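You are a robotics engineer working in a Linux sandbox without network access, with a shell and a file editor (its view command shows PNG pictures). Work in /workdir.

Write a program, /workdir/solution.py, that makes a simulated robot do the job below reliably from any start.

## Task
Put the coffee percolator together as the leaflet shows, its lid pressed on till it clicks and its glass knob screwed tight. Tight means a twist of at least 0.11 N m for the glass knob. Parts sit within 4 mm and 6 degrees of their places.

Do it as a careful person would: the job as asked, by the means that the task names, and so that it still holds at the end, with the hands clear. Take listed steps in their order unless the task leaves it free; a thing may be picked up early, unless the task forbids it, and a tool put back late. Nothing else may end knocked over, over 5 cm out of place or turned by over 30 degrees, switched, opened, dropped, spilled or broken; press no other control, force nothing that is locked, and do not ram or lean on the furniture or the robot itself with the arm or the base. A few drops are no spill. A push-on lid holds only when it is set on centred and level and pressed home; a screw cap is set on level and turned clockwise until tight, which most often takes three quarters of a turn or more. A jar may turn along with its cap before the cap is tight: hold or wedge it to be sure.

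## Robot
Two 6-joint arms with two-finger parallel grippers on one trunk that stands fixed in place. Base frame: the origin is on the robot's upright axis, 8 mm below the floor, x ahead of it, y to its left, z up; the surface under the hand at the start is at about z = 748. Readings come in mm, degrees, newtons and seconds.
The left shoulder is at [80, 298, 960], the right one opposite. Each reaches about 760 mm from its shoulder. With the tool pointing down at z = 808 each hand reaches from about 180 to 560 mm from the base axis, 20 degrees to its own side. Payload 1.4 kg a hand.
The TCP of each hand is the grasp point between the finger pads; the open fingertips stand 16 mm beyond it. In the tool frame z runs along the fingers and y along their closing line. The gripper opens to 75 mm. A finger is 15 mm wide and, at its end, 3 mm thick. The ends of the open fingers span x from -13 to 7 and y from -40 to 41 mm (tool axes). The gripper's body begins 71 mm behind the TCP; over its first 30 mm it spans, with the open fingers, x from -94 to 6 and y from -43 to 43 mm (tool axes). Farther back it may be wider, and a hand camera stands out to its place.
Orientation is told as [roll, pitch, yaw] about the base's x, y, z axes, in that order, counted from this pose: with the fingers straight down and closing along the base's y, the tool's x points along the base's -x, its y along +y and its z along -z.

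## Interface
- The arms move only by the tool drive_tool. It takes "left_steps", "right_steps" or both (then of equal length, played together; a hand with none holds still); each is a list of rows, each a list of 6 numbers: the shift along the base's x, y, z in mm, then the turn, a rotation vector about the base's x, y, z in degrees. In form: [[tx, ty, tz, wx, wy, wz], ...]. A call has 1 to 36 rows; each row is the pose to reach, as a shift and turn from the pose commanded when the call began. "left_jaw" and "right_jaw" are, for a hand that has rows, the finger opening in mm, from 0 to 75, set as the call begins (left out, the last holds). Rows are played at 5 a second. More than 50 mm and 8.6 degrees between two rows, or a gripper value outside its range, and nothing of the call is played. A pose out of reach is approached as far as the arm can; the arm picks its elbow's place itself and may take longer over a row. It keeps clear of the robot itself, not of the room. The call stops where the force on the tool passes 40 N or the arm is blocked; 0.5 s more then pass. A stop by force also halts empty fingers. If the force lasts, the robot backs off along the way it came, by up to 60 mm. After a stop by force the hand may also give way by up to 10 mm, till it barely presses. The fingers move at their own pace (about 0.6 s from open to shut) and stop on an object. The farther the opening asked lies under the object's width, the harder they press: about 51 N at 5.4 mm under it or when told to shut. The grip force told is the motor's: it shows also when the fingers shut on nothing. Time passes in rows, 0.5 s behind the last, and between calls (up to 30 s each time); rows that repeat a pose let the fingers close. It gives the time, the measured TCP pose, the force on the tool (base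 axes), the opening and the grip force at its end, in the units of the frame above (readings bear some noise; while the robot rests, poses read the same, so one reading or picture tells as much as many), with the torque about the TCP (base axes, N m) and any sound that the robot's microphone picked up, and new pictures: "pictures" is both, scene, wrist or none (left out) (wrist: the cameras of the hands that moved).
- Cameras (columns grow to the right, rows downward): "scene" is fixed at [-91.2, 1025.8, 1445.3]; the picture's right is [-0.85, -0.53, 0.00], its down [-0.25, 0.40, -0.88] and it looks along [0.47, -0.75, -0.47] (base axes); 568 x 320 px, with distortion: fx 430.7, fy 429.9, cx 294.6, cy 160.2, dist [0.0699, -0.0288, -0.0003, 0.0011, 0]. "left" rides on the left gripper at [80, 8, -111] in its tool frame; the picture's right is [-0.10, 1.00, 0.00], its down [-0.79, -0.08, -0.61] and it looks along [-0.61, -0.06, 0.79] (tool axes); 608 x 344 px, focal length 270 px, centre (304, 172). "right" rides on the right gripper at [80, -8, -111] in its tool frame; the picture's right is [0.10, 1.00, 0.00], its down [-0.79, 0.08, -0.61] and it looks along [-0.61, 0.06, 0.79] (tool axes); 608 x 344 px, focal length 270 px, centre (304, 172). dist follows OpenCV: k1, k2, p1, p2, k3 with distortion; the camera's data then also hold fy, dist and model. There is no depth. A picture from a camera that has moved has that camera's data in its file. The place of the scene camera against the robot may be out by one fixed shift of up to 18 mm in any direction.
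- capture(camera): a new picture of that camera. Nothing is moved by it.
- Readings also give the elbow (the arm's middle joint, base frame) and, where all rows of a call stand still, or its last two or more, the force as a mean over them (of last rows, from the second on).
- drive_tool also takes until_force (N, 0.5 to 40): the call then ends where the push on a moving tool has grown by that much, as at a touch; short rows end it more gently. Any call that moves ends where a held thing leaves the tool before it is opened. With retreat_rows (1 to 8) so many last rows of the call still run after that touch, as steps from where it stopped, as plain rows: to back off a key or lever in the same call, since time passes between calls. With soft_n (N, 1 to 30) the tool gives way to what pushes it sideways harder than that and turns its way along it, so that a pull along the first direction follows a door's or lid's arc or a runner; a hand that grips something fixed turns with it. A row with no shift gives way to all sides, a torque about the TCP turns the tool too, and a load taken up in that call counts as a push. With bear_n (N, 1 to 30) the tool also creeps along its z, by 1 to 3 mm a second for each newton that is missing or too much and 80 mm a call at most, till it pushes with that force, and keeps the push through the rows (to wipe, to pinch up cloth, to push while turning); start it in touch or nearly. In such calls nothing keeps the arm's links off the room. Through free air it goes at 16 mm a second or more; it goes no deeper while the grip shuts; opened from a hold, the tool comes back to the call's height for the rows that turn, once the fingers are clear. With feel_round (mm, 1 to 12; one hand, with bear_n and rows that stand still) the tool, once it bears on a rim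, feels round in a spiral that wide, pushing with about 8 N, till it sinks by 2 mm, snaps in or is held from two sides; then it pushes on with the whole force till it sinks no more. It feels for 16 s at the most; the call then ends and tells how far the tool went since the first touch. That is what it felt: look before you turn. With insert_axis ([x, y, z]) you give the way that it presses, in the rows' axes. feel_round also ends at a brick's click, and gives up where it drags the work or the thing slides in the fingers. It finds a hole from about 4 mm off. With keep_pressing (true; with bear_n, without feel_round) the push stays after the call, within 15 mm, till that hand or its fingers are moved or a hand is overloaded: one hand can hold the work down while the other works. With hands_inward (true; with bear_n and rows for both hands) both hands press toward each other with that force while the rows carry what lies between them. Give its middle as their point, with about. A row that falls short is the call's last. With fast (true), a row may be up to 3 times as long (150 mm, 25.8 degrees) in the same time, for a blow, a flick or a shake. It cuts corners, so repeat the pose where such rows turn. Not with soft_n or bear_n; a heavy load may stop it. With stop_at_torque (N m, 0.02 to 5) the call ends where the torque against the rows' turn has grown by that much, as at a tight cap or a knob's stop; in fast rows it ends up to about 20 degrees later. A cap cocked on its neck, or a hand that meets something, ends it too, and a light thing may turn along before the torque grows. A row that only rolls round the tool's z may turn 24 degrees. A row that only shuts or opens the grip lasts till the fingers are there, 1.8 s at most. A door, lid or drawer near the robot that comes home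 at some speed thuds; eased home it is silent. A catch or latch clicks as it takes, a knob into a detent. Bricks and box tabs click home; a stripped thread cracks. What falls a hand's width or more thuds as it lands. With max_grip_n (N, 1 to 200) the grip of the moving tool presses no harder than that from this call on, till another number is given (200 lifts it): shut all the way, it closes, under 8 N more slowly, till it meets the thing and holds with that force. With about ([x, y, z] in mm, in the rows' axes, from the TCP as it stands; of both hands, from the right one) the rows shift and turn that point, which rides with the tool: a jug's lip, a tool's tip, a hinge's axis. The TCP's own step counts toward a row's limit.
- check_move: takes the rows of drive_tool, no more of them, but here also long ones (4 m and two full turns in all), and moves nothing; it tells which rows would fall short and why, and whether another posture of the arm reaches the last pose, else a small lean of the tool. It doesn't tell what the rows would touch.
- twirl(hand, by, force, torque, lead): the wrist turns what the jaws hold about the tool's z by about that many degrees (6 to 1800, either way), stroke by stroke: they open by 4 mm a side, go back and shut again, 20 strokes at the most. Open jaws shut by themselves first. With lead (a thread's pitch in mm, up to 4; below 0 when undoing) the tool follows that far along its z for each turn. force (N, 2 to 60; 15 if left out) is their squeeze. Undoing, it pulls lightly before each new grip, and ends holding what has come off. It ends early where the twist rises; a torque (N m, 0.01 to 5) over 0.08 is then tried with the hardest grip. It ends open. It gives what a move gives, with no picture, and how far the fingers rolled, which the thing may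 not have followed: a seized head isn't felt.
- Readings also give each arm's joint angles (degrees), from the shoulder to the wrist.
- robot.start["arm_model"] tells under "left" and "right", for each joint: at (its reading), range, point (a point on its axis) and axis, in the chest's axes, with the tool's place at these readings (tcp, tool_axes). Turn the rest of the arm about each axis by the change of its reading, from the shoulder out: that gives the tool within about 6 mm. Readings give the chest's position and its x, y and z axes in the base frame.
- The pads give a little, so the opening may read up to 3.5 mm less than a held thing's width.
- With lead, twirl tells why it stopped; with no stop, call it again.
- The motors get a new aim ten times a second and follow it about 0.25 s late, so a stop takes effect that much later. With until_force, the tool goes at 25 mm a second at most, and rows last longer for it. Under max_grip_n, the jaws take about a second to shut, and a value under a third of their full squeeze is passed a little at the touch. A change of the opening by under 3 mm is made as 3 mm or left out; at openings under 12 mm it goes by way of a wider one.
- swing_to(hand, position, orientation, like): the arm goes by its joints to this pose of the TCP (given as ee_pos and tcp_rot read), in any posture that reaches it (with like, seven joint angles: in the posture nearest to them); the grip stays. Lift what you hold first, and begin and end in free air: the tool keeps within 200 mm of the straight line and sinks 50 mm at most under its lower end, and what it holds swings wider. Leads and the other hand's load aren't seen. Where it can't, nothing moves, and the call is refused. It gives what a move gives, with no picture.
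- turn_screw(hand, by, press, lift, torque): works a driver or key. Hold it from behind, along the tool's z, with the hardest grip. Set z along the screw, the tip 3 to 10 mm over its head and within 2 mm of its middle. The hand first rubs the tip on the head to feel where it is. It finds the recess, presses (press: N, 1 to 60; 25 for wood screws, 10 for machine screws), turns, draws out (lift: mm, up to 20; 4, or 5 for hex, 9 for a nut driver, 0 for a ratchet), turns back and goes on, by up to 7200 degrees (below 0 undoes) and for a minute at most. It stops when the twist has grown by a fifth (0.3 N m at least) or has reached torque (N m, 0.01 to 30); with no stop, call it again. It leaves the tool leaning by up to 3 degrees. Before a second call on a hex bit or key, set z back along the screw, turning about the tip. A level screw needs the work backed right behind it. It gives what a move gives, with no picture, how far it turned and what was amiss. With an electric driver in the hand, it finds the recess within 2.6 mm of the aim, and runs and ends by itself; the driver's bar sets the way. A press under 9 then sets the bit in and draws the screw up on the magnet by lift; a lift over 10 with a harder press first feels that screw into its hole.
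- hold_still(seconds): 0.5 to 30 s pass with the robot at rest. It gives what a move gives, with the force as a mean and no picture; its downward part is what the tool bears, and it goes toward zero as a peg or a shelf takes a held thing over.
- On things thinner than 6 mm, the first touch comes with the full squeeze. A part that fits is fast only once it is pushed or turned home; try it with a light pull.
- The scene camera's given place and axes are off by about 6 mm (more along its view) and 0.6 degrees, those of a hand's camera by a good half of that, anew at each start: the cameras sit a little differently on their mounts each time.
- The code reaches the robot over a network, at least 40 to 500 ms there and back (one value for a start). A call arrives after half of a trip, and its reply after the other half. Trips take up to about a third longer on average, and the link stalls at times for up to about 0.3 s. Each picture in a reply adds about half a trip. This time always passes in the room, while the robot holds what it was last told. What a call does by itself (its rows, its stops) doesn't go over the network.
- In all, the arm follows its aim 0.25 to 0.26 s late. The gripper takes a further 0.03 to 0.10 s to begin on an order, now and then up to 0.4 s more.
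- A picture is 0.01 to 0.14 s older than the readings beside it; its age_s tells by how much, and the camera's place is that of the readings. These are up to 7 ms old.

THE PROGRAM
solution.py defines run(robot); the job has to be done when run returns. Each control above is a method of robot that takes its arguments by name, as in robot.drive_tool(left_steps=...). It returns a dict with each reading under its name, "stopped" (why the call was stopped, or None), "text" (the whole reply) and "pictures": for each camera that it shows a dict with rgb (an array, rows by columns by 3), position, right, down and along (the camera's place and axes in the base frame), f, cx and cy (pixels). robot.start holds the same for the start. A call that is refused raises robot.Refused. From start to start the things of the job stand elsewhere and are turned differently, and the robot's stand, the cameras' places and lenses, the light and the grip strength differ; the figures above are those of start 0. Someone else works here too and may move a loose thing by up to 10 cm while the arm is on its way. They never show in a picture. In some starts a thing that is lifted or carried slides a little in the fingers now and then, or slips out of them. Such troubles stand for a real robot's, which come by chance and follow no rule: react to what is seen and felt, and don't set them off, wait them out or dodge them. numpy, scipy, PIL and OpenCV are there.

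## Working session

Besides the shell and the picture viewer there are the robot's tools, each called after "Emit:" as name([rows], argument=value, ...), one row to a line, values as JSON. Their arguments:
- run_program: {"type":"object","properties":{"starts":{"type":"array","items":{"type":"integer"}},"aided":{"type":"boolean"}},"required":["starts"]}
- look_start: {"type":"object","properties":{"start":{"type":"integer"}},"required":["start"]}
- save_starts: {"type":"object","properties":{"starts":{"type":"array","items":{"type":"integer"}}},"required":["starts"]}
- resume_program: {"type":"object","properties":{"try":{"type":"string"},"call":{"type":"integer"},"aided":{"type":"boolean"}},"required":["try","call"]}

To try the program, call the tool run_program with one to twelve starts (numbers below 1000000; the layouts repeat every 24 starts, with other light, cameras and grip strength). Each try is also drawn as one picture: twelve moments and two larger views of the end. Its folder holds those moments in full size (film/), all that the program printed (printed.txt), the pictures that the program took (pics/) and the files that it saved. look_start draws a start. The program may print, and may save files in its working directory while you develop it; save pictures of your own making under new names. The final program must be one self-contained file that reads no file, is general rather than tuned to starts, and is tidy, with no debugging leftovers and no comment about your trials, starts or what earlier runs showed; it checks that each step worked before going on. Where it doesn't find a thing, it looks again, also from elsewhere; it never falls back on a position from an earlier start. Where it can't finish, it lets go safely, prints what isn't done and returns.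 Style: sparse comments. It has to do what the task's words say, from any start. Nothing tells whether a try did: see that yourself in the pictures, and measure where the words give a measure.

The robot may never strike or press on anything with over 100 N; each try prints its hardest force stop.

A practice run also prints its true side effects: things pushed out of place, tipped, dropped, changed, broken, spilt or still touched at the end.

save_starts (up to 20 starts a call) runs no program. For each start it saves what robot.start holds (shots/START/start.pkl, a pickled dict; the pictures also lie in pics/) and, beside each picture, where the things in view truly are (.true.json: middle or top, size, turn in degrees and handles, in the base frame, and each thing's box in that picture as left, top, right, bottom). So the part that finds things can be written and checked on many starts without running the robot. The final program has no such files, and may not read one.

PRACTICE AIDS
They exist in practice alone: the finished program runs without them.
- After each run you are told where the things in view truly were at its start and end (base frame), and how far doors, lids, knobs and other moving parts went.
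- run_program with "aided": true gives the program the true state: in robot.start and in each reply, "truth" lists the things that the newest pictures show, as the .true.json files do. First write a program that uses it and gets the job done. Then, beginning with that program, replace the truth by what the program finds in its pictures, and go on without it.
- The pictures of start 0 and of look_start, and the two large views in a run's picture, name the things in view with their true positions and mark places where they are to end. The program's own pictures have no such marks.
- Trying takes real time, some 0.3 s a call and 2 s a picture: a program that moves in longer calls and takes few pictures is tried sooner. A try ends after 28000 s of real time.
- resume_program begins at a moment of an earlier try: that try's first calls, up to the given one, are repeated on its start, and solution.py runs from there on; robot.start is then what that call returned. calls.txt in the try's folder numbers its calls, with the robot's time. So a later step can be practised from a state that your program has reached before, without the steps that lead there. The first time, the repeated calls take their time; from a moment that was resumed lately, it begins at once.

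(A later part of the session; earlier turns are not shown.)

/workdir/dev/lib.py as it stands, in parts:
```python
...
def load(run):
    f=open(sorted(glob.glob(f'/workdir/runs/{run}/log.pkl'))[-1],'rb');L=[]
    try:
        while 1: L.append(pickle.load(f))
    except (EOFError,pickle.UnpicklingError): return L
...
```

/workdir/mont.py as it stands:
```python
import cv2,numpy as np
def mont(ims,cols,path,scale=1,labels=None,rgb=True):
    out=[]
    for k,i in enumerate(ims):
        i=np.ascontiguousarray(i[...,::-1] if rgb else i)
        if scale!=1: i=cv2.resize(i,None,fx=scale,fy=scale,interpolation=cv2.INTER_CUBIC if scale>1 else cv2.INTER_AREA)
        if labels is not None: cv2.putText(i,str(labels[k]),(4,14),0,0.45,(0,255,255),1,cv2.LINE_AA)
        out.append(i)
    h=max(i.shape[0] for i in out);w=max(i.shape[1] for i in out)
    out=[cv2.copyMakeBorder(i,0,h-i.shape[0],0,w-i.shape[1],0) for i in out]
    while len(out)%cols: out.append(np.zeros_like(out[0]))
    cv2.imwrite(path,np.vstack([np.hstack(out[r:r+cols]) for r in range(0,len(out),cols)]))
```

View /workdir/pics/m1.png

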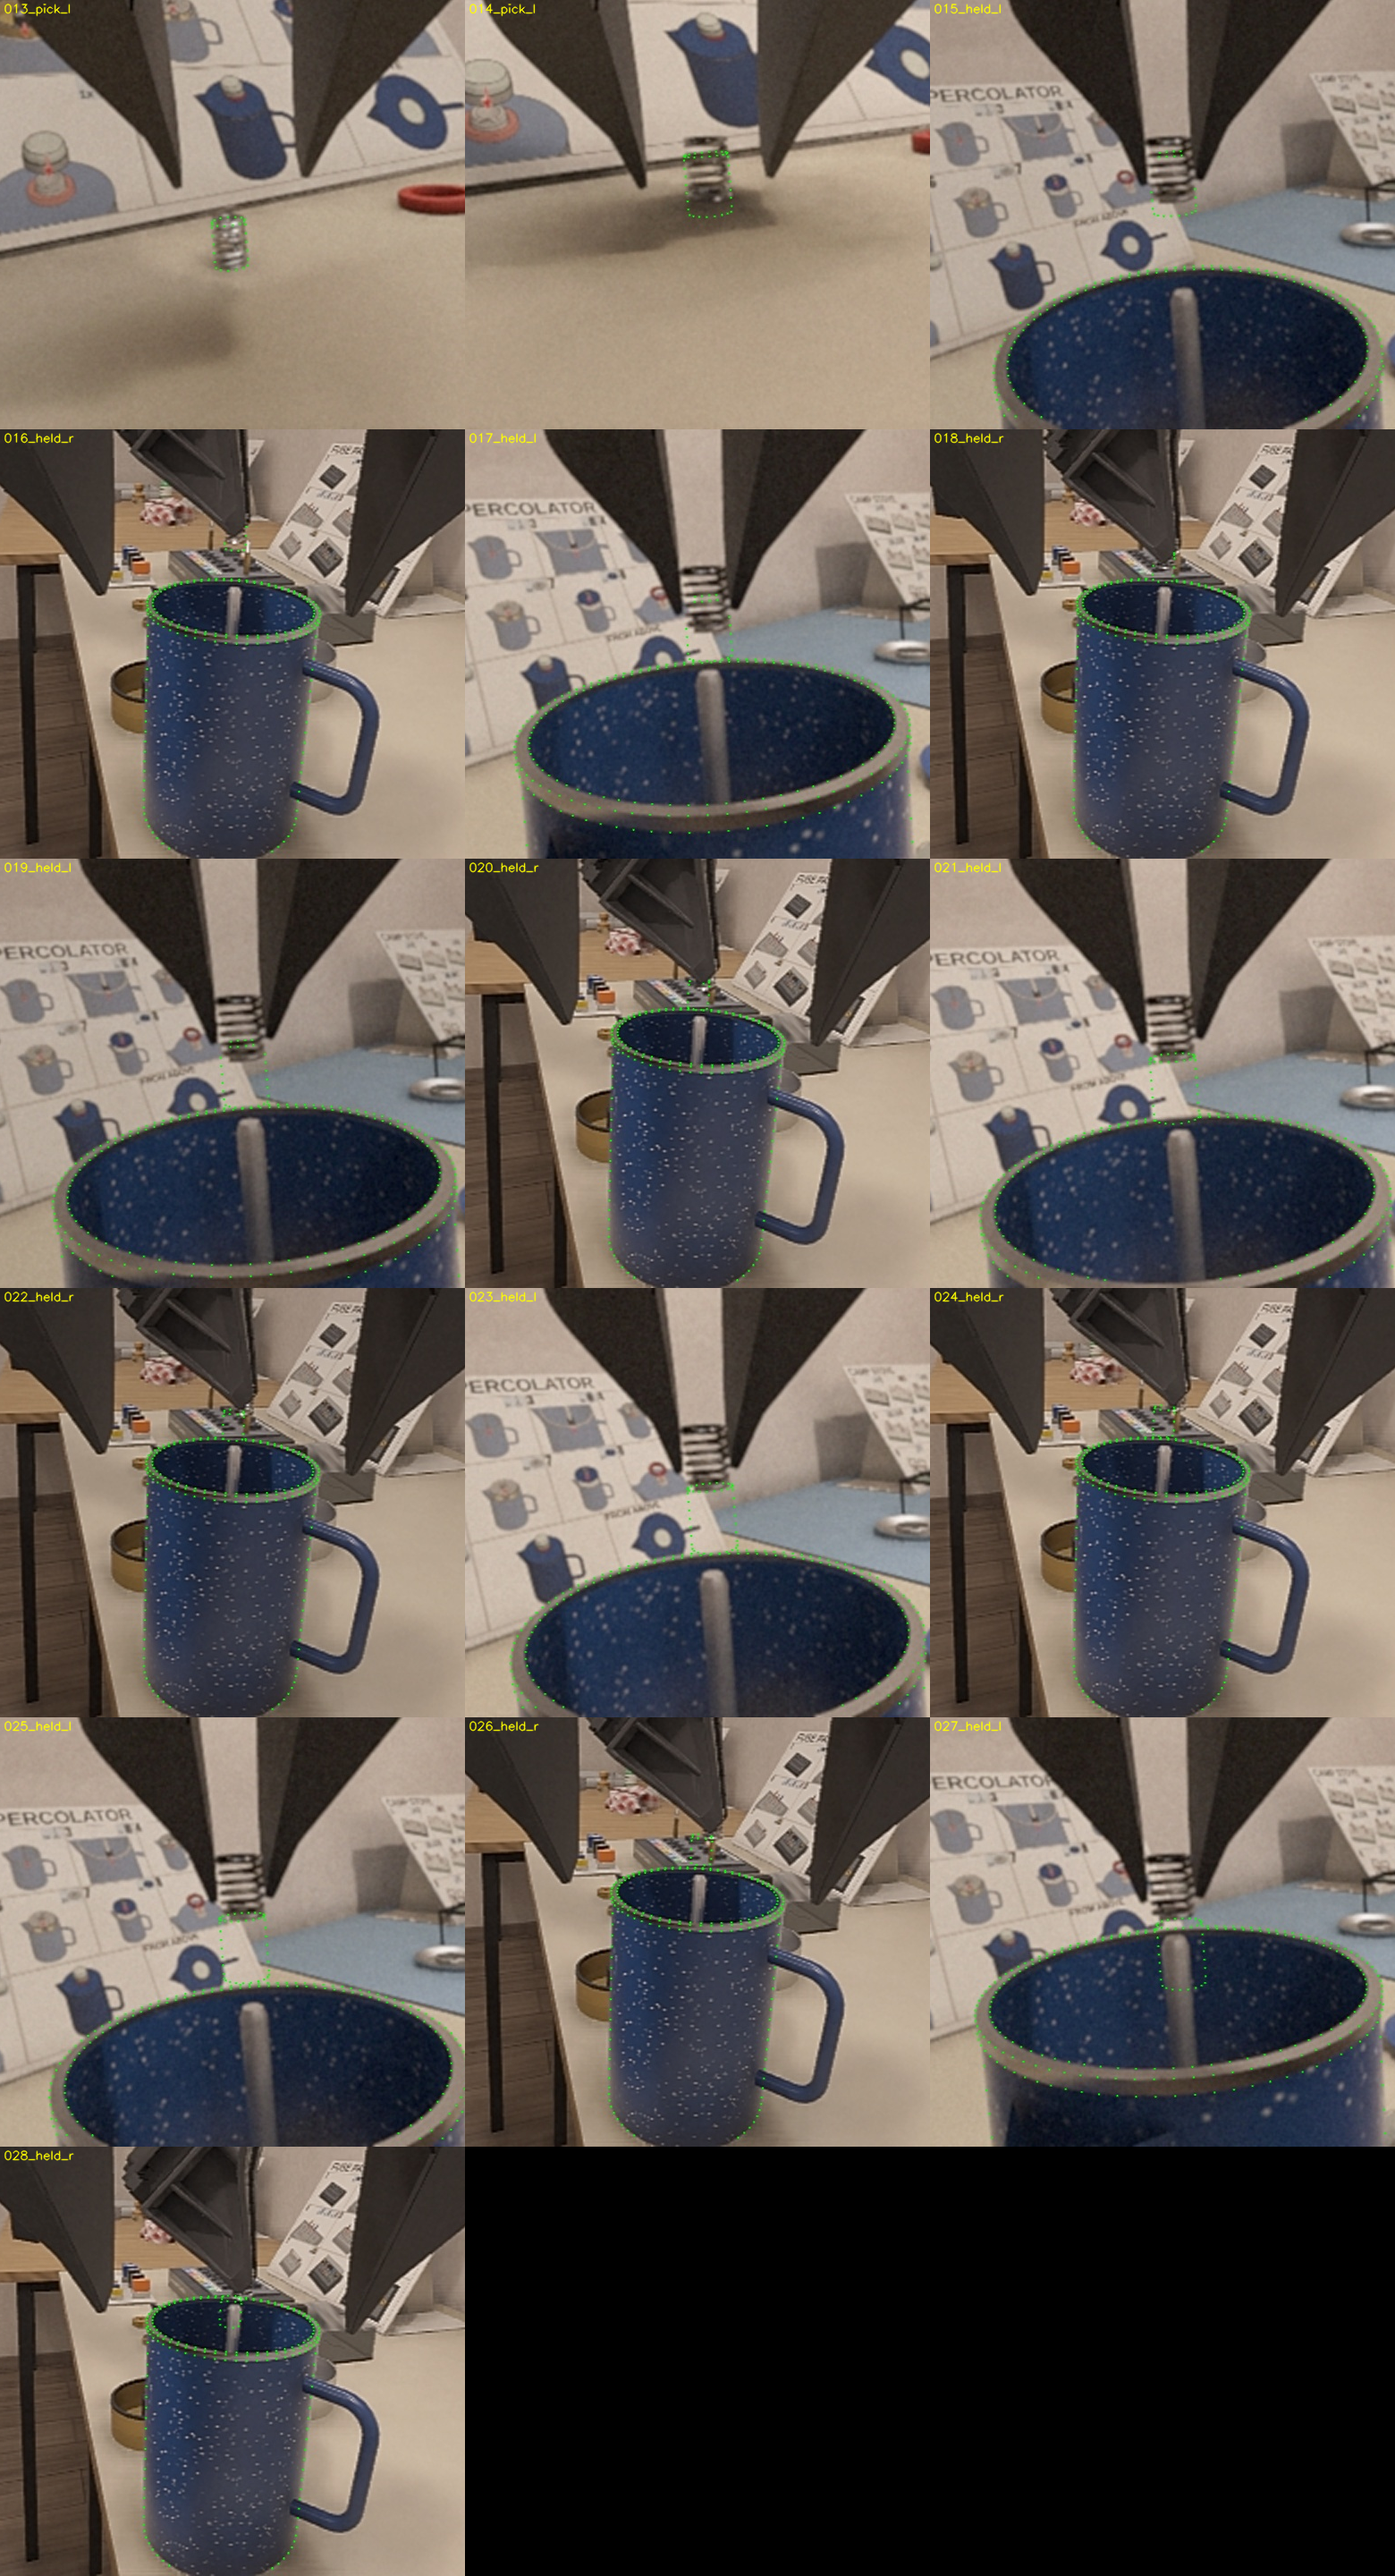

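View /workdir/pics/m2.png

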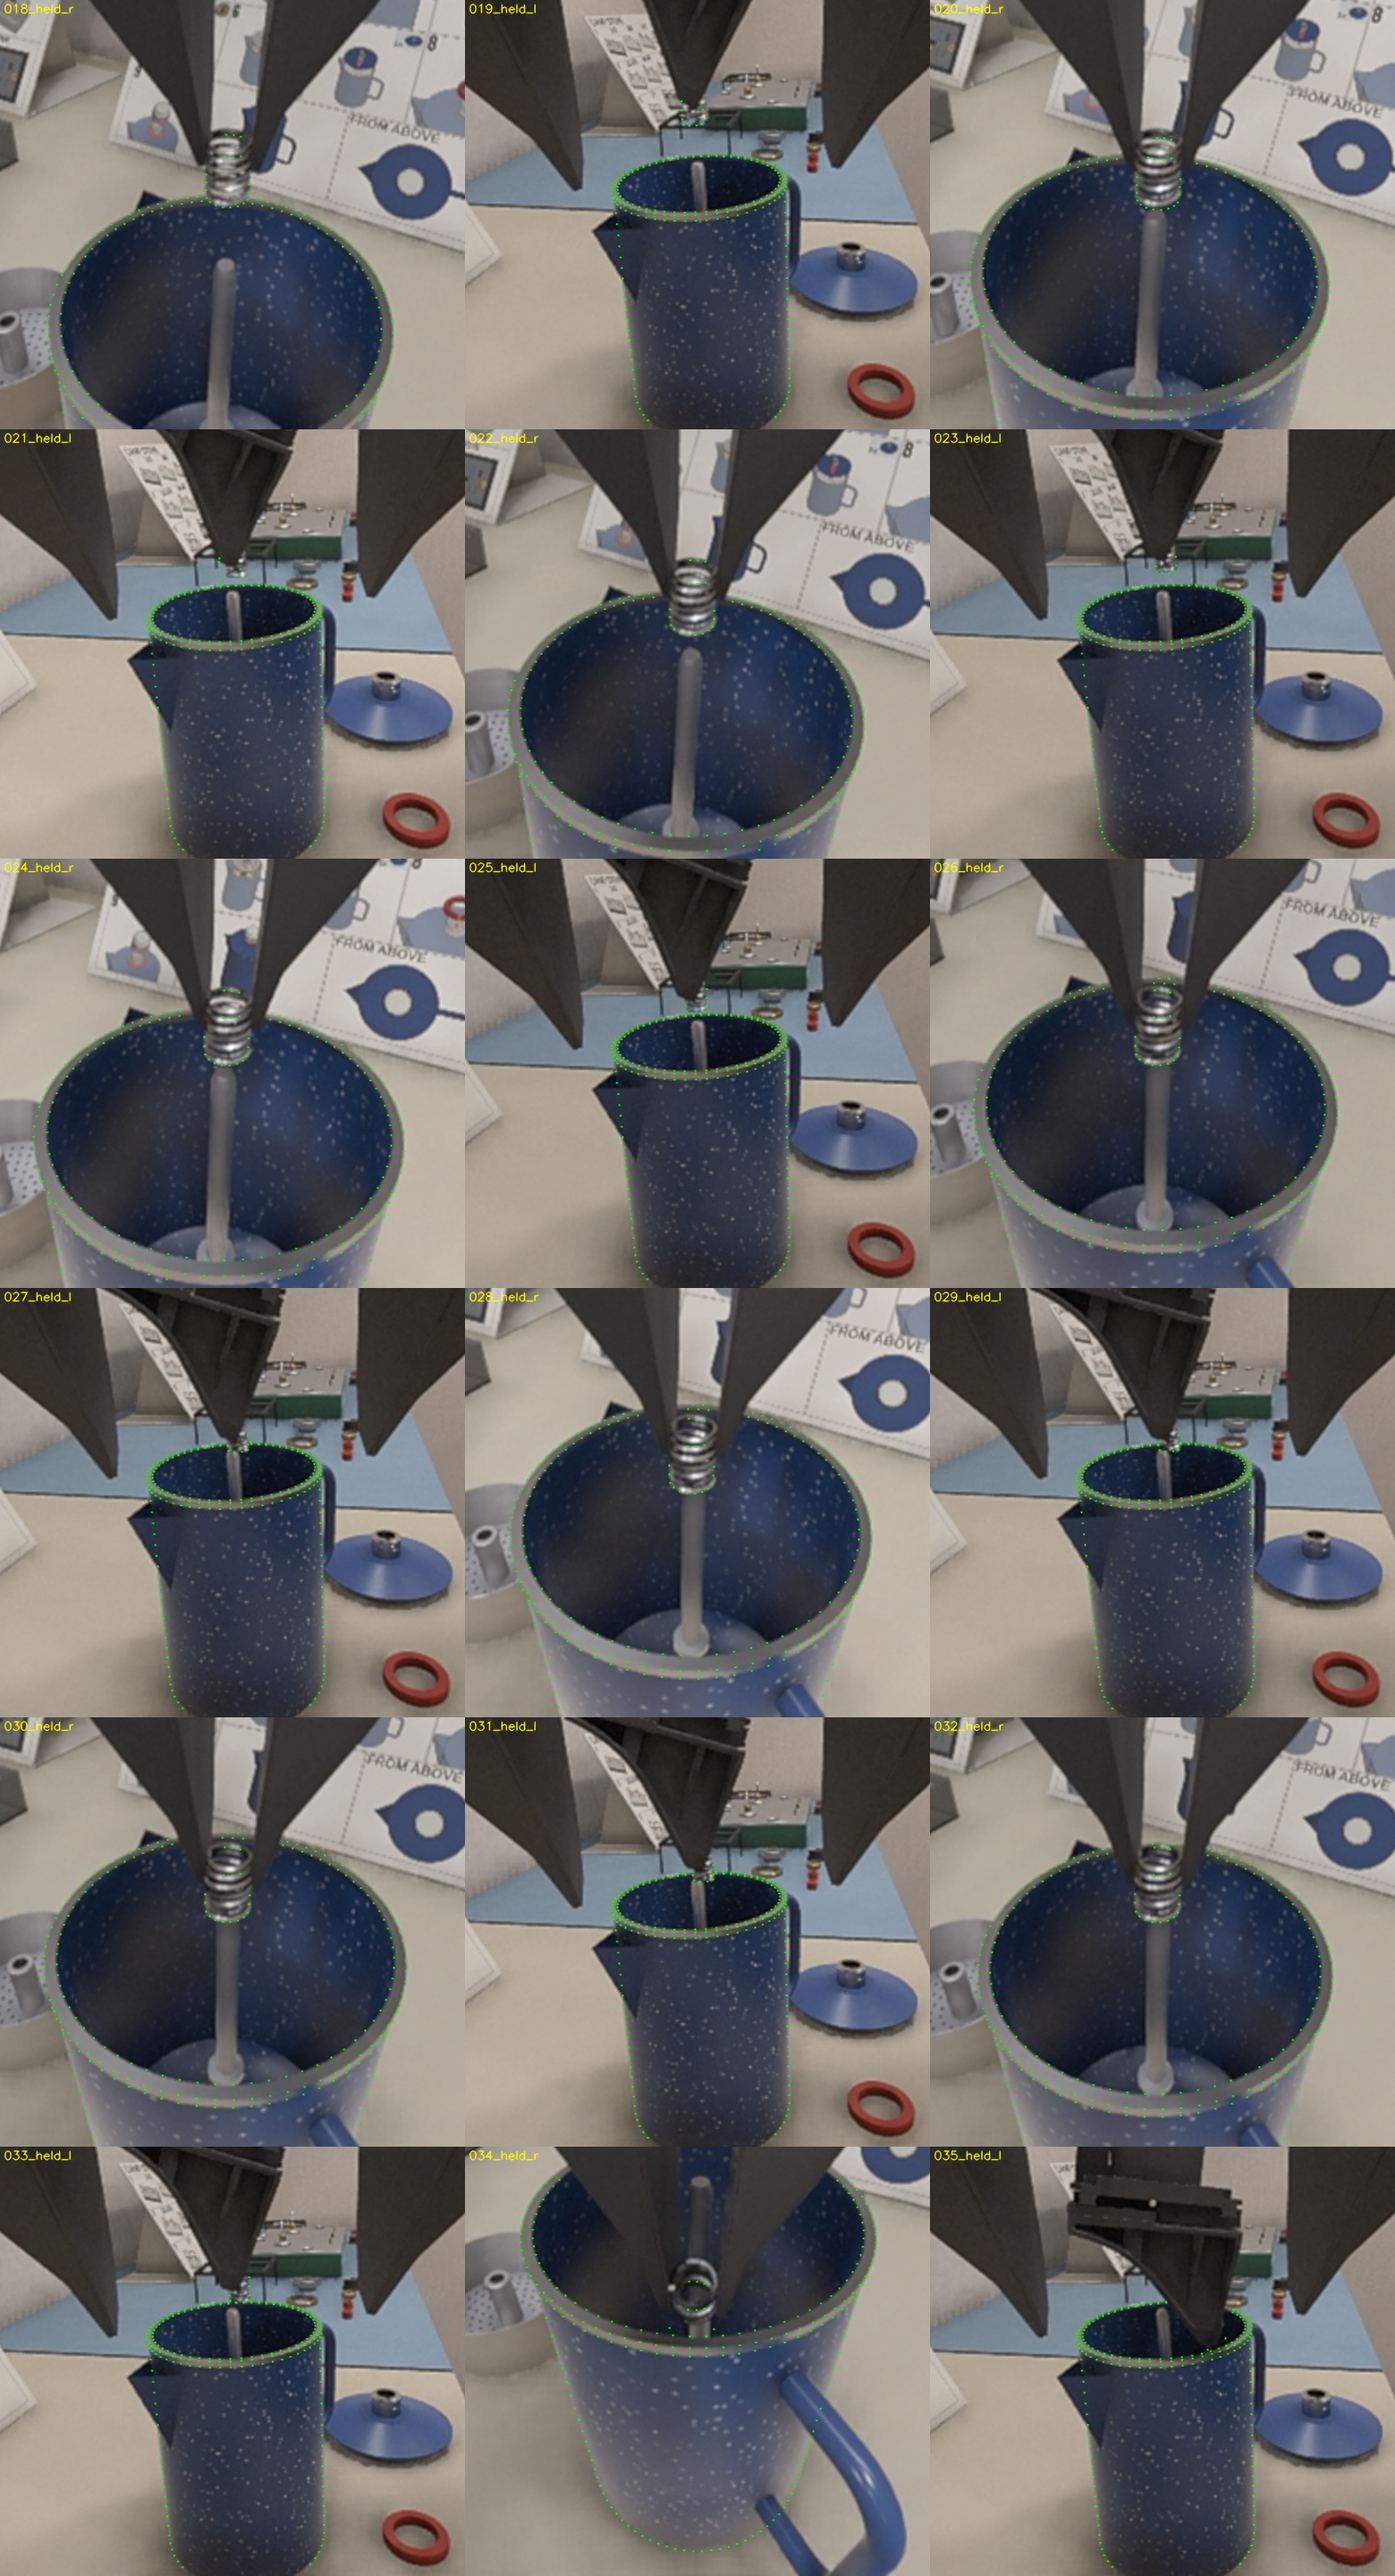

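```bash
cd /workdir && cat > dev/a.py <<'E'
from dev.lib import *
L=load('046_start254')
n=0
for l in L:
    if l[0]=='view':
        c=l[2]['clock']
        if 190<c<280 and l[1]=='right': print('view',c,l[2]['right_joint angles'],l[2]['right_ft_force'])
    if l[0]=='tap' and 190<c<280 and n<62:
        n+=1
        print('  turn',l[2].round(1),'went',(l[4]*np.sign(l[2])).round(1),'fl',l[3].round(1)[1:4],'err',l[5].round(1)[:5])
E
python3 -m dev.a | sed 's/  */ /g'
```

```text
view 193.2 [24.0, 44.9, 0.0, 48.2, 60.6, 92.3, 1.5] [0.6, 0.4, 0.8]
 turn [ 0. -0.2 0. 0.5 0.2 0. ] went [ 0. -0. -0. 0.5 0.2 0. ] fl [2.7 1.6 1.9] err [-1.5 -1.6 1.1 0. 0. ]
 turn [ 0. -0.1 0. 0. 0. -0.9] went [ 0. -0.1 0. -0. -0. -0.9] fl [2.9 1.6 2. ] err [ 0.4 -0.8 1. 0.4 -0.3]
 turn [ 0. -0.1 0. 0. 0. -0.6] went [ 0. -0. -0. 0. 0. -0.6] fl [3. 1.6 2. ] err [ 0.3 -0.5 1. 0.6 -0.1]
view 198.4 [24.2, 46.2, 0.0, 49.8, 59.4, 92.3, 0.0] [-0.2, 1.2, 0.5]
 turn [ 0. -0.2 0. 0. 0. 0.7] went [ 0. -0.4 0. 0. 0. 0.5] fl [3.1 1.6 2. ] err [-0.4 0.5 2.4 1.4 -1.1]
view 199.8 [24.1, 45.8, 0.0, 49.7, 59.5, 92.3, 0.6] [-4.4, -1.9, -1.4]
 turn [ 0. 1.3 -1.8 1. 0.3 0.9] went [ 0. 2.2 -3.1 1.1 0.2 0.8] fl [2.1 1.6 1.8] err [ 3.1 1.2 -5.8 0. 1.8]
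 turn [-0.2 0.2 0. 0.5 0. 1. ] went [-0.1 0. 0. 0. -0. 1. ] fl [1.8 1.3 1.7] err [-1.8 -1.4 -2.4 -0.1 1.6]
 turn [-0.1 0. 0. 0.2 0. 0.1] went [ 0.1 0.2 -0. 0.3 0. 0.1] fl [2. 1.3 2. ] err [-0.5 -0.7 -0. -0.3 1.1]
 turn [0. 0. 0. 0.1 0.5 0.4] went [ 0. -0. 0. 0. 0.6 0.4] fl [1.9 1.3 1.9] err [-0.1 -1.4 -0. -0.3 1. ]
 turn [0. 0. 0. 0. 0.6 1.4] went [-0. -0. 0. -0. 0.4 1.5] fl [2.9 1.3 2. ] err [ 0.5 -0.3 1. 0.1 0.9]
 turn [0. 0. 0. 0. 0.1 0. ] went [ 0. 0. -0. 0. 0.2 -0. ] fl [2.9 1.3 2. ] err [ 0.5 -0.2 0.9 -0.2 0.9]
view 206.3 [24.2, 48.1, 0.0, 47.0, 60.8, 93.7, 4.4] [-0.3, -0.6, -0.1]
 turn [-0. 0.9 -1.8 1.4 -0.2 -0.3] went [-0.1 0.8 -1.1 0.9 -0.2 -0.1] fl [2.1 1.4 2.1] err [-0.4 0.1 1.3 -1.8 5.1]
 turn [-0. 0.9 -1.8 1.4 -0.2 -0.3] went [-0.1 0.6 -1.3 1. -0.3 -0.5] fl [2.2 1.7 2.4] err [-0.1 0.3 3.3 -1.6 4.6]
 turn [ 0. 0.9 -1.8 1.3 0. 0.1] went [ 0. 1.1 -1.9 1.5 0. 0. ] fl [2.5 2. 2.7] err [ 0.1 0.8 3. -1.6 4.2]
 turn [-0. 0.9 -1.8 1.3 -0.2 -0.3] went [-0. 1.3 -2.9 1.7 -0.1 -0.3] fl [2.3 1.9 2.5] err [ 1. 0.3 4. -1.3 3.5]
 turn [-0. 0.9 -1.8 1.3 -0.2 -0.3] went [ 0. 0.8 -2. 1.2 -0.1 -0.3] fl [2. 1.6 2.2] err [-0.9 -0.4 2.1 -1.2 3.4]
 turn [-0. 0.9 -1.8 1.3 -0.2 -0.3] went [-0.2 0.7 -1.6 1.5 -0.1 -0.3] fl [2.1 1.4 2.3] err [-1.5 -1. 0.3 -1.2 3.4]
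 turn [ 0. 0.9 -1.8 1.2 0. 0.4] went [-0. 0.3 -0.2 0.5 0. 0.4] fl [2.3 1.5 2.1] err [-0.6 1.2 -0.4 -1. 2.8]
 turn [ 0. 0.9 -1.8 1.1 0. 0.4] went [-0. 0.6 -1.2 0.8 -0. 0.4] fl [2.6 1.8 2.4] err [ 0.8 1.9 1.2 -0.9 2.3]
 turn [ 0. 0.9 -1.8 1.1 -0.2 0. ] went [ 0. 1. -1.5 0.9 -0.1 0. ] fl [2.8 2.1 2.7] err [ 0.9 2.4 1.6 -0.9 1.9]
 turn [ 0. 0.8 -1.8 1.1 -0.1 0. ] went [-0. 0.6 -1.2 0.7 -0.2 -0. ] fl [2.8 2.4 2.8] err [ 1. 1.9 3.2 -0.9 1.5]
 turn [ 0. 0.8 -1.8 1.1 -0.3 -0.7] went [ 0. 0.7 -0.5 0.7 -0.3 -0.8] fl [3. 2.7 3.1] err [ 0.6 1.6 3.2 -1. 1.4]
 turn [ 0. 0.6 -1.8 0.9 -0.3 -0.5] went [ 0. 0.2 -0.4 0.5 -0.2 -0.6] fl [3. 2.9 3.1] err [ 2.8 2.4 7.7 -0.6 0.5]
view 218.9 [23.7, 56.9, 0.0, 31.3, 72.7, 91.9, 2.3] [2.0, 1.7, 1.4]
 turn [-0. 0.6 -1.8 0.9 0. 0. ] went [-0.2 1.2 -2.4 1.2 -0. -0. ] fl [3.1 2.6 2.8] err [ 4. 1.4 8.2 -0.5 0.4]
 turn [ 0. 0.5 -1.8 0.9 -0.3 -0.4] went [-0. 1. -3.1 1.5 -0.2 -0.4] fl [2.8 2.3 2.5] err [ 2.2 2.3 7.6 -0.5 0.4]
 turn [ 0. -0.2 0. -0.1 -0.7 -0.9] went [-0. -0.6 0. -0.7 -0.8 -1.1] fl [2.8 2. 2. ] err [ 0.3 1.5 2.4 -0.8 0.9]
 turn [ 0. 0. -0.6 0. 0. -0.3] went [ 0. 0. -1.5 0. 0. -0. ] fl [2.5 2. 1.7] err [ 1.7 0.5 3.4 -1.1 0.6]
 turn [ 0. 0.1 0. -0.1 0. 0. ] went [-0. 0.2 0. -0. -0. -0. ] fl [2.5 1.7 1.7] err [ 0.7 -0.2 -0.5 -1.2 1.1]
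 turn [ 0. 0.6 -1.8 0.6 0.1 0. ] went [-0. 0.3 -0. 0.3 0.1 -0. ] fl [2.4 1.7 2.2] err [ 3.7 1.2 6. -0.7 0. ]
 turn [ 0. 0. -1.8 0. 0. 0.1] went [ 0. 0. -0. -0. -0.1 0.1] fl [2.7 2. 2. ] err [ 5.1 2.3 8.6 -0.4 -0.5]
 turn [ 0. 0. -1.7 0. 0.2 0.1] went [ 0. -0. 0.5 -0. 0.1 0.3] fl [2.5 2.2 2. ] err [ 5.3 1.8 8.8 -0.5 -0.5]
 turn [ 0. 0.4 -1.8 0.5 0.1 0. ] went [-0. 0.1 -0.2 0.1 -0. -0. ] fl [3. 2.5 2.5] err [ 5.6 1.8 8.6 -0.5 -0.5]
 turn [ 0. 0. -1.8 0. -0. -0.1] went [ 0. 0. -0.5 0. -0.1 -0.2] fl [2.5 2.8 2. ] err [ 5.2 2.3 8.7 -0.5 -0.5]
 turn [ 0. 0. -1.7 0. 0. -0.2] went [ 0. -0. 0.4 -0. 0. 0. ] fl [2.5 2.9 2. ] err [ 5.1 2.1 8.7 -0.5 -0.5]
 turn [ 0. 0.4 -1.8 0.5 0.1 0. ] went [ 0. -0.3 0.7 -0.4 0.1 0. ] fl [3.3 2.9 2.8] err [ 5.3 1.8 8.8 -0.5 -0.5]
view 231.6 [23.6, 58.9, 0.0, 27.4, 75.4, 91.0, 0.8] [1.7, 1.5, 3.8]
 turn [-0. 0.5 -1.8 0.7 0. 0. ] went [ 0.1 -0.5 0.9 -0.5 -0. -0. ] fl [3.1 2.6 2.8] err [ 4.6 1.7 8. -0.7 0. ]
 turn [-0.1 0.6 -1.8 0.7 0. 0. ] went [-0.2 -0.4 0.8 -0.5 0. 0. ] fl [3.4 2.9 3.1] err [ 5.1 1. 7.7 -0.8 0.1]
 turn [ 0. 0.6 -1.8 0.8 0. 0. ] went [ 0. 0.2 -0.3 0.2 -0. -0. ] fl [3.4 2.9 3.1] err [ 4. 2.3 7.4 -0.9 0.3]
 turn [ 0. 0.6 -1.8 0.8 0. 0. ] went [ 0. 0.1 -0.1 0.1 0. 0. ] fl [3.4 2.9 3.1] err [ 3.9 2.1 7.3 -0.9 0.3]
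 turn [ 0. 0.6 -1.8 0.8 0. -0. ] went [-0. 0.1 -1.1 0.1 0. -0. ] fl [3.4 2.9 3.1] err [ 4.1 1.7 7.3 -0.9 0.3]
 turn [ 0. 0.8 -1.8 0.9 0. 0. ] went [ 0. 0.8 -0.5 0.8 -0. 0. ] fl [3.4 2.9 3.1] err [ 1.3 0.7 2.7 -1.2 1.1]
 turn [ 0. 0. -1.5 0. 0. 0. ] went [ 0. 0. -0.6 0. 0. 0. ] fl [2.5 2.9 2. ] err [ 4.4 1.6 8.1 -0.7 -0. ]
 turn [-0.1 0. -1.4 0. 0. 0. ] went [-0.1 -0. 1.8 -0. 0. 0. ] fl [2.5 2.9 2. ] err [ 4.2 1.4 8.1 -0.7 -0. ]
 turn [ 0. 0. -1.4 0. -0.1 -0.2] went [-0. 0. -0.8 0. -0.1 -0.4] fl [2.5 2.9 2. ] err [ 4.2 2.2 8.3 -0.8 0.1]
 turn [ 0. 0. -1.4 0. 0. 0. ] went [ 0. -0. 0.1 -0. 0. 0. ] fl [2.5 2.9 2. ] err [ 3.9 2. 8. -0.8 0.1]
 turn [ 0. 0. -1.4 0. 0. 0. ] went [ 0. -0. 0.1 -0. 0. 0. ] fl [2.5 2.9 2. ] err [ 3.9 2. 8.1 -0.8 0.1]
 turn [ 0. 0. -1.4 0. 0. 0. ] went [ 0. 0. -0.1 0. -0. -0. ] fl [2.5 2.9 2. ] err [ 4.2 1.7 7.9 -0.8 0.1]
view 246.0 [23.6, 59.0, 0.0, 27.4, 75.3, 90.9, 0.5] [-2.4, -0.8, 3.4]
view 248.3 [23.5, 57.9, 0.0, 28.2, 75.0, 90.9, 0.5] [1.5, 0.8, 0.6]
 turn [ 0. 0.8 -1.8 0.7 0. 0. ] went [ 0. 1.4 -1.3 1.4 0. 0.2] fl [3.1 2.6 2.8] err [ 4.7 2.2 2.9 -1.1 0.8]
 turn [-0. 0.5 -1.8 0.4 0. 0. ] went [-0.1 2.9 -5.8 2.8 -0. -0. ] fl [2.8 2.9 2.5] err [ 8.2 3.2 9.5 -0.5 -0.6]
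 turn [-0.1 0.5 -1.8 0.7 0. -0.4] went [-0.1 0.4 -0.4 0.6 -0. -0.3] fl [2.5 2.6 2.2] err [ 6.5 2.6 9.2 -0.5 -0.5]
 turn [-0. 0.4 -1.8 0.6 0. -0.4] went [ 0. -0.5 1.2 -0.5 -0. -0.4] fl [2.6 2.9 2.4] err [ 7.7 4.1 11.3 -0.3 -1. ]
 turn [ 0.1 -1.2 0. -1.8 0. 0. ] went [ 0.1 -0. -0. 0.1 0. 0. ] fl [2.5 2.9 2. ] err [ 8.7 5. 12. -0.2 -1.2]
 turn [-0.1 0.5 -1.8 0.4 0. 0. ] went [ 0. 0.6 -0.7 0.6 -0. 0. ] fl [2.9 2.9 2.6] err [ 8.4 4. 10.3 -0.3 -0.9]
 turn [-0.1 0.4 -1.8 0.5 0. -0.4] went [-0. 0.6 3.4 0.9 -0. -0.4] fl [2.8 2.9 2.5] err [ 9.3 3.4 12.1 -0.3 -1.3]
 turn [ 0. 0. -1.8 -0. 0.2 0.5] went [-0. 0. 0.8 0.2 0.3 0.5] fl [2.8 2.9 2.2] err [23.8 10. 32.5 1.6 -6. ]
 turn [ 0. -0.5 -1.8 -0.6 0.1 0.7] went [-0. -0.4 1.1 -0.7 0.2 0.7] fl [2.8 2.9 2.5] err [27.1 12.4 37.1 2.2 -7. ]
 turn [ 0. 0. -1.8 0.1 0. -0.2] went [ 0.1 -0. 1.6 -0.1 0. -0.3] fl [2.9 2.9 2.2] err [26.8 12.9 38.3 2.2 -7. ]
 turn [ 0. 0. -1.8 0.1 0. -0.1] went [ 0.1 -0. 0.5 0.1 -0. -0.2] fl [2.9 2.9 2.4] err [31.3 14.4 43.5 2.8 -8.2]
 turn [ 0. -0.1 -1.8 0. 0. 0. ] went [-0. -0.7 0.4 -0. 0.1 0. ] fl [2.9 2.9 2.4] err [33.9 14.6 45.1 3. -8.7]
view 261.1 [23.7, 62.2, 0.0, 28.4, 80.4, 91.1, 0.5] [2.6, 0.2, 1.1]
```

```bash
cd /workdir
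./L 046_start241 | grep -v "^  find [^s]" | grep -v "find s[tp]" | awk '/ck .* seal ring/{p=1} p' | head -30; sed -n '285,325p' runs/044_start241/calls.txt | tr '\n' ';'; ls runs/044_start241/pics | grep png | sed -n '100,150p' | tr '\n' ' '
```

```text
== ck 292 seal ring 405.8
seal ring left cost 0.0 pitch 24.0 h 2 t 405.8
#80 pick [(.82,188)] [0.93 1.98 1.49] [21.78 -4.17 -48.68]
#81 pick [(.81,187 .78,246)] [1.1 1.36 1.28] [0.75 -0.81 0.12]
 grip 36.8 0.7
 ! 303 heard: thud
== ck 304 over pot 433.8
#82#83 held seal [-4.5 5.4 212.9] t1.1 [(.81,167 .17,219 .81,292 .33,51)] T[57.7 -131. -8. ] t90 
SETBACK the seal ring has slipped
table 744.21 handle 213 ([350.0,-53.0,820.0],[745.0,895.0],yaw,-148.0,tilt,0)
== ck 338 seal ring 484.4
seal ring left cost 0.0 pitch 24.0 h 2 t 484.4
#84 pick [(.05,188)] [-0.84 -0.19 1.65] [21.39 -8.01 -47.38]
SETBACK the seal ring is not where it was
table 743.91 handle 213 ([350.0,-53.0,820.0],[745.0,895.0],yaw,-148.0,tilt,0)
== ck 365 seal ring 526.7
== ck 365 settle 526.7
#85#86 seat seal [-0.4 0.3 157.5] t0.2 [(.43,86 .39,54)] T[57.7 -131. -8. ] t90 
#87#88 seat seal [-1.7 -1.5 163. ] t6.7 [(.37,116 .38,66)] T[57.7 -131. -8. ] t90 
#89#90 seat seal [-0.8 -2. 181.5] t7.0 [(.34,211 .57,109)] T[57.7 -131. -8. ] t90 
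#91#92 seat seal [-1. 3. 191.1] t12.8 [(.27,220 .52,102)] T[57.7 -131. -8. ] t90 
#93#94 seat seal [-0.7 -0.8 205.1] t6.8 [(.17,235 .28,71)] T[57.7 -131. -8. ] t90 
SETBACK the seal ring is not to be seen in its place
table 743.96 handle 213 ([350.0,-53.0,820.0],[745.0,895.0],yaw,-148.0,tilt,0)
== ck 396 seal ring 573.9
== ck 396 settle 573.9
#95#96 seat seal [-0.1 0.6 156.3] t0.7 [(.41,84 .45,53)] T[57.7 -131. -8. ] t90 
#97#98 seat seal [1.8 0.9 158. ] t12.5 [(.45,77 .53,44)] T[57.7 -131. -8. ] t90 
#99#100 seat seal [-0.7 -2.2 182.4] t11.4 [(.34,209 .59,109)] T[57.7 -131. -8. ] t90 
#101#102 seat seal [1.2 -0.5 186.7] t10.0 [(.33,215 .53,111)] T[57.7 -131. -8. ] t90 
285 409.9 s drive_tool;286 410.9 s drive_tool;287 411.9 s drive_tool;288 412.0 s capture;289 412.1 s capture;290 413.4 s drive_tool;291 414.4 s drive_tool;292 415.4 s drive_tool;293 416.4 s drive_tool;294 417.4 s drive_tool;295 417.4 s capture;296 417.5 s capture;297 419.6 s drive_tool;298 423.2 s drive_tool;299 424.6 s drive_tool;300 426.0 s drive_tool;301 427.4 s drive_tool;302 428.6 s drive_tool;303 429.4 s drive_tool;304 430.8 s drive_tool;305 432.8 s drive_tool;306 434.9 s drive_tool;307 436.4 s drive_tool;308 436.5 s capture;309 436.6 s capture;310 439.9 s drive_tool;311 443.3 s drive_tool;312 443.4 s capture;313 446.1 s drive_tool;314 447.1 s drive_tool;315 448.1 s drive_tool;316 448.2 s capture;317 454.2 s drive_tool;318 456.0 s drive_tool;319 460.2 s drive_tool;320 463.5 s drive_tool;321 463.6 s capture;322 463.7 s capture;323 466.1 s drive_tool;324 467.1 s drive_tool;325 468.1 s drive_tool;325_right.png 326_left.png 332_right.png 333_left.png 346_right.png 347_left.png 350_left.png 355_left.png 360_left.png 361_right.png 366_left.png 367_right.png 371_left.png 372_right.png 381_left.png 382_right.png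 393_left.png 394_right.png 403_left.png 404_right.png 413_left.png 414_right.png 422_left.png 423_right.png 432_left.png 433_right.png 442_left.png 444_left.png 446_left.png 448_left.png 451_left.png 453_left.png 455_right.png 457_right.png 459_right.png 461_right.png 463_right.png 465_right.png 469_right.png 470_left.png 480_right.png 481_left.png 489_right.png 490_left.png 500_right.png 501_left.png 509_right.png 510_left.png 517_right.png 518_left.png 527_left.png 
```

```bash
cd /workdir && sed -n '347,384p' runs/044_start241/calls.txt | sed 's/ s drive_tool//; s/ s capture/c/' | tr '\n' ';'; cat > dev/raw.py <<'E'
import sys,glob,cv2;sys.path.insert(0,'/workdir')
from mont import mont
d='/workdir/runs/'+sys.argv[1]
F=[]
for a in sys.argv[2].split(','):
    b=a.split('-');F+=[f for i in range(int(b[0]),int(b[-1])+1) for f in glob.glob(d+'/pics/%03d_*.png'%i)]
ims=[cv2.resize(cv2.imread(f)[::-1,::-1][120:270,224:384],None,fx=2,fy=2,interpolation=cv2.INTER_CUBIC) for f in F]
mont(ims,min(4,len(ims)),'/workdir/pics/m.png',1,[f.split('/')[-1][:-4] for f in F],False)
E
python3 dev/raw.py 044_start241 355-394,433
```

```text
347 492.2;348 494.8;349 496.8;350 498.8;351 500.3;352 500.4c;353 500.5c;354 502.4;355 504.2;356 505.2;357 506.2;358 508.8;359 510.6;360 512.6;361 514.1;362 514.3c;363 514.4c;364 516.4;365 518.4;366 519.4;367 522.0;368 523.8;369 525.8;370 527.2;371 527.3c;372 527.4c;373 529.4;374 531.2;375 532.3;376 534.9;377 536.8;378 538.8;379 540.3;380 540.4c;381 540.5c;382 542.4;383 544.4;384 545.4;
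```

View /workdir/pics/m.png

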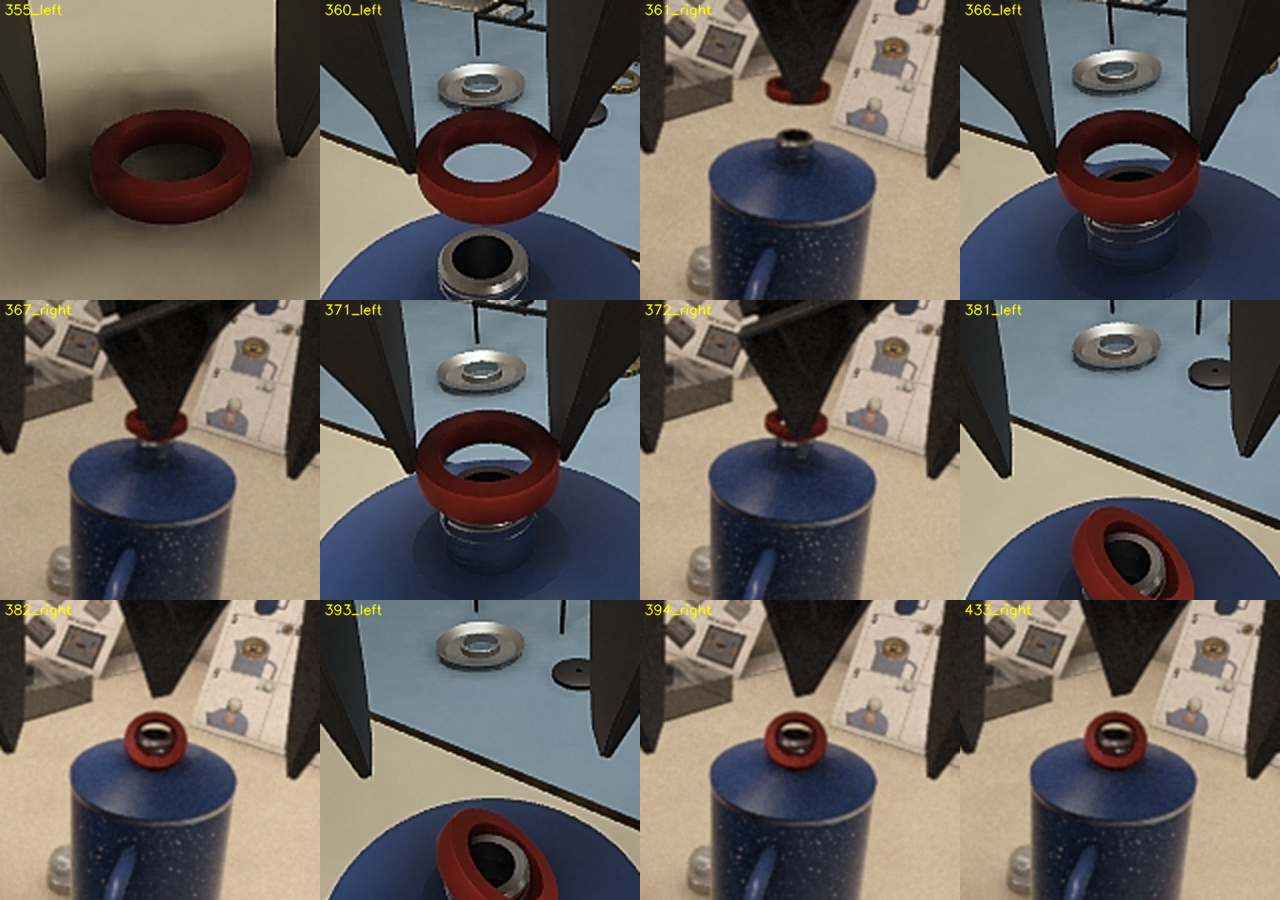

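```bash
cd /workdir && for d in runs/0{29,3?,4?}_start*; do [ -f $d/log.txt ] || continue; g=$(grep -c "^ grip" $d/log.txt); t=$(grep -c "tamp" $d/log.txt); echo "${d#runs/} g$g tamp$t $(grep -h "SETBACK\|thud\|stopped" $d/log.txt | sed 's/SETBACK //; s/the //g; s/is not where it was/moved/; s/is not to be seen in its place/unseen/; s/stopped in row [0-9]* ([a-z ]*): //; s/; commanded pose.*//; s/  ! [0-9]* heard: //; s/  !stopped [0-9]*.*//' | uniq | head -6 | tr '\n' '|' | cut -c1-150)"; done
```

```text
029_start22 g13 tamp0 lid moved|fingers missed seal ring|
029_start5 g10 tamp0 spring moved|
029_start8 g10 tamp0 |held thing left tool|a pose was out of reach|
030_start8 g0 tamp0 
031_start16 g7 tamp0 filter moved|plate is out of reach|
031_start20 g13 tamp0 a pose was not reached||arm was blocked (arm near other arm)||arm was blocked (arm near other arm)||
031_start3 g7 tamp0 a pose was not reached|a move was refused (it found no way there; nothing moved)|
031_start4 g1 tamp0 pot moved|stem is out of reach|
031_start59 g10 tamp0 |force on tool passed its limit at 58 N (readings are from after stop)|a pose was not reached|
031_start61 g7 tamp0 a pose was not reached|
031_start64 g9 tamp0 |held thing left tool|seal ring unseen|
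031_start69 g2 tamp0 a pose is out of reach|spring moved|
032_start8 g0 tamp0 
033_start64 g6 tamp0 #48pot moved|a pose is out of reach|
034_start64 g2 tamp0 
035_start16 g7 tamp0 plate did not end up where it was put|
035_start20 g14 tamp0 
035_start22 g10 tamp0 
035_start3 g12 tamp0 |held thing left tool|a move was refused (row 1 steps farther than a row can; nothing moved)|a pose was not reached|a move was refused (row 1 steps fa
035_start4 g11 tamp0 knob is out of reach||force on tool passed its limit at 45 N (readings are from after stop)|a pose was not reached|a move was refused (row 1 steps far
035_start59 g11 tamp0 spring moved|filter moved|
035_start61 g10 tamp0 spring moved|
035_start69 g17 tamp0 |thud|held thing left tool|spring moved|basket moved|basket unseen|
036_start4 g0 tamp0 
037_start16 g0 tamp0 plate did not end up where it was put|
038_start10 g9 tamp0 plate moved|
038_start11 g10 tamp0 spring moved|thud|seal ring has slipped|
038_start12 g9 tamp0 a pose was not reached|spring moved|basket has slipped|a pose is out of reach|fingers missed basket|basket unseen|
038_start14 g15 tamp0 a pose was not reached|
038_start3 g10 tamp0 
038_start4 g5 tamp0 |thud|held thing left tool|spring moved|fingers missed spring|spring moved|
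038_start59 g7 tamp0 a move was refused (row 1 steps farther than a row can; nothing moved)|fingers missed spring|a pose is out of reach||thud, thud|held thing left tool|
038_start69 g15 tamp0 |thud|held thing left tool|filter moved||thud|
039_start4 g9 tamp0 a pose is out of reach|
040_start12 g9 tamp0 seal ring does not sit right|
040_start17 g11 tamp0 seal ring moved|seal ring has slipped|
040_start18 g8 tamp0 basket moved|
040_start19 g12 tamp0 |held thing left tool|
040_start23 g9 tamp0 seal ring does not sit right|
040_start59 g12 tamp0 |force on tool passed its limit at 40 N (readings are from after stop)|filter moved|seal ring does not sit right|
040_start6 g13 tamp0 basket has slipped||thud|held thing left tool|
040_start7 g9 tamp0 
041_start23 g0 tamp1 
042_start59 g0 tamp4 
043_start16 g2 tamp0 
046_start241 g10 tamp1 thud|seal ring has slipped|seal ring moved|seal ring unseen|
046_start243 g11 tamp0 
046_start249 g4 tamp0 filter is out of reach|
046_start253 g10 tamp0 
046_start254 g5 tamp0 a pose is out of reach|spring moved|spring was not found|spring moved|
046_start255 g10 tamp0 lid moved|
046_start260 g11 tamp0 
046_start261 g5 tamp0 pot moved|thud|basket unseen|
046_start417 g11 tamp0 seal ring moved|
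```

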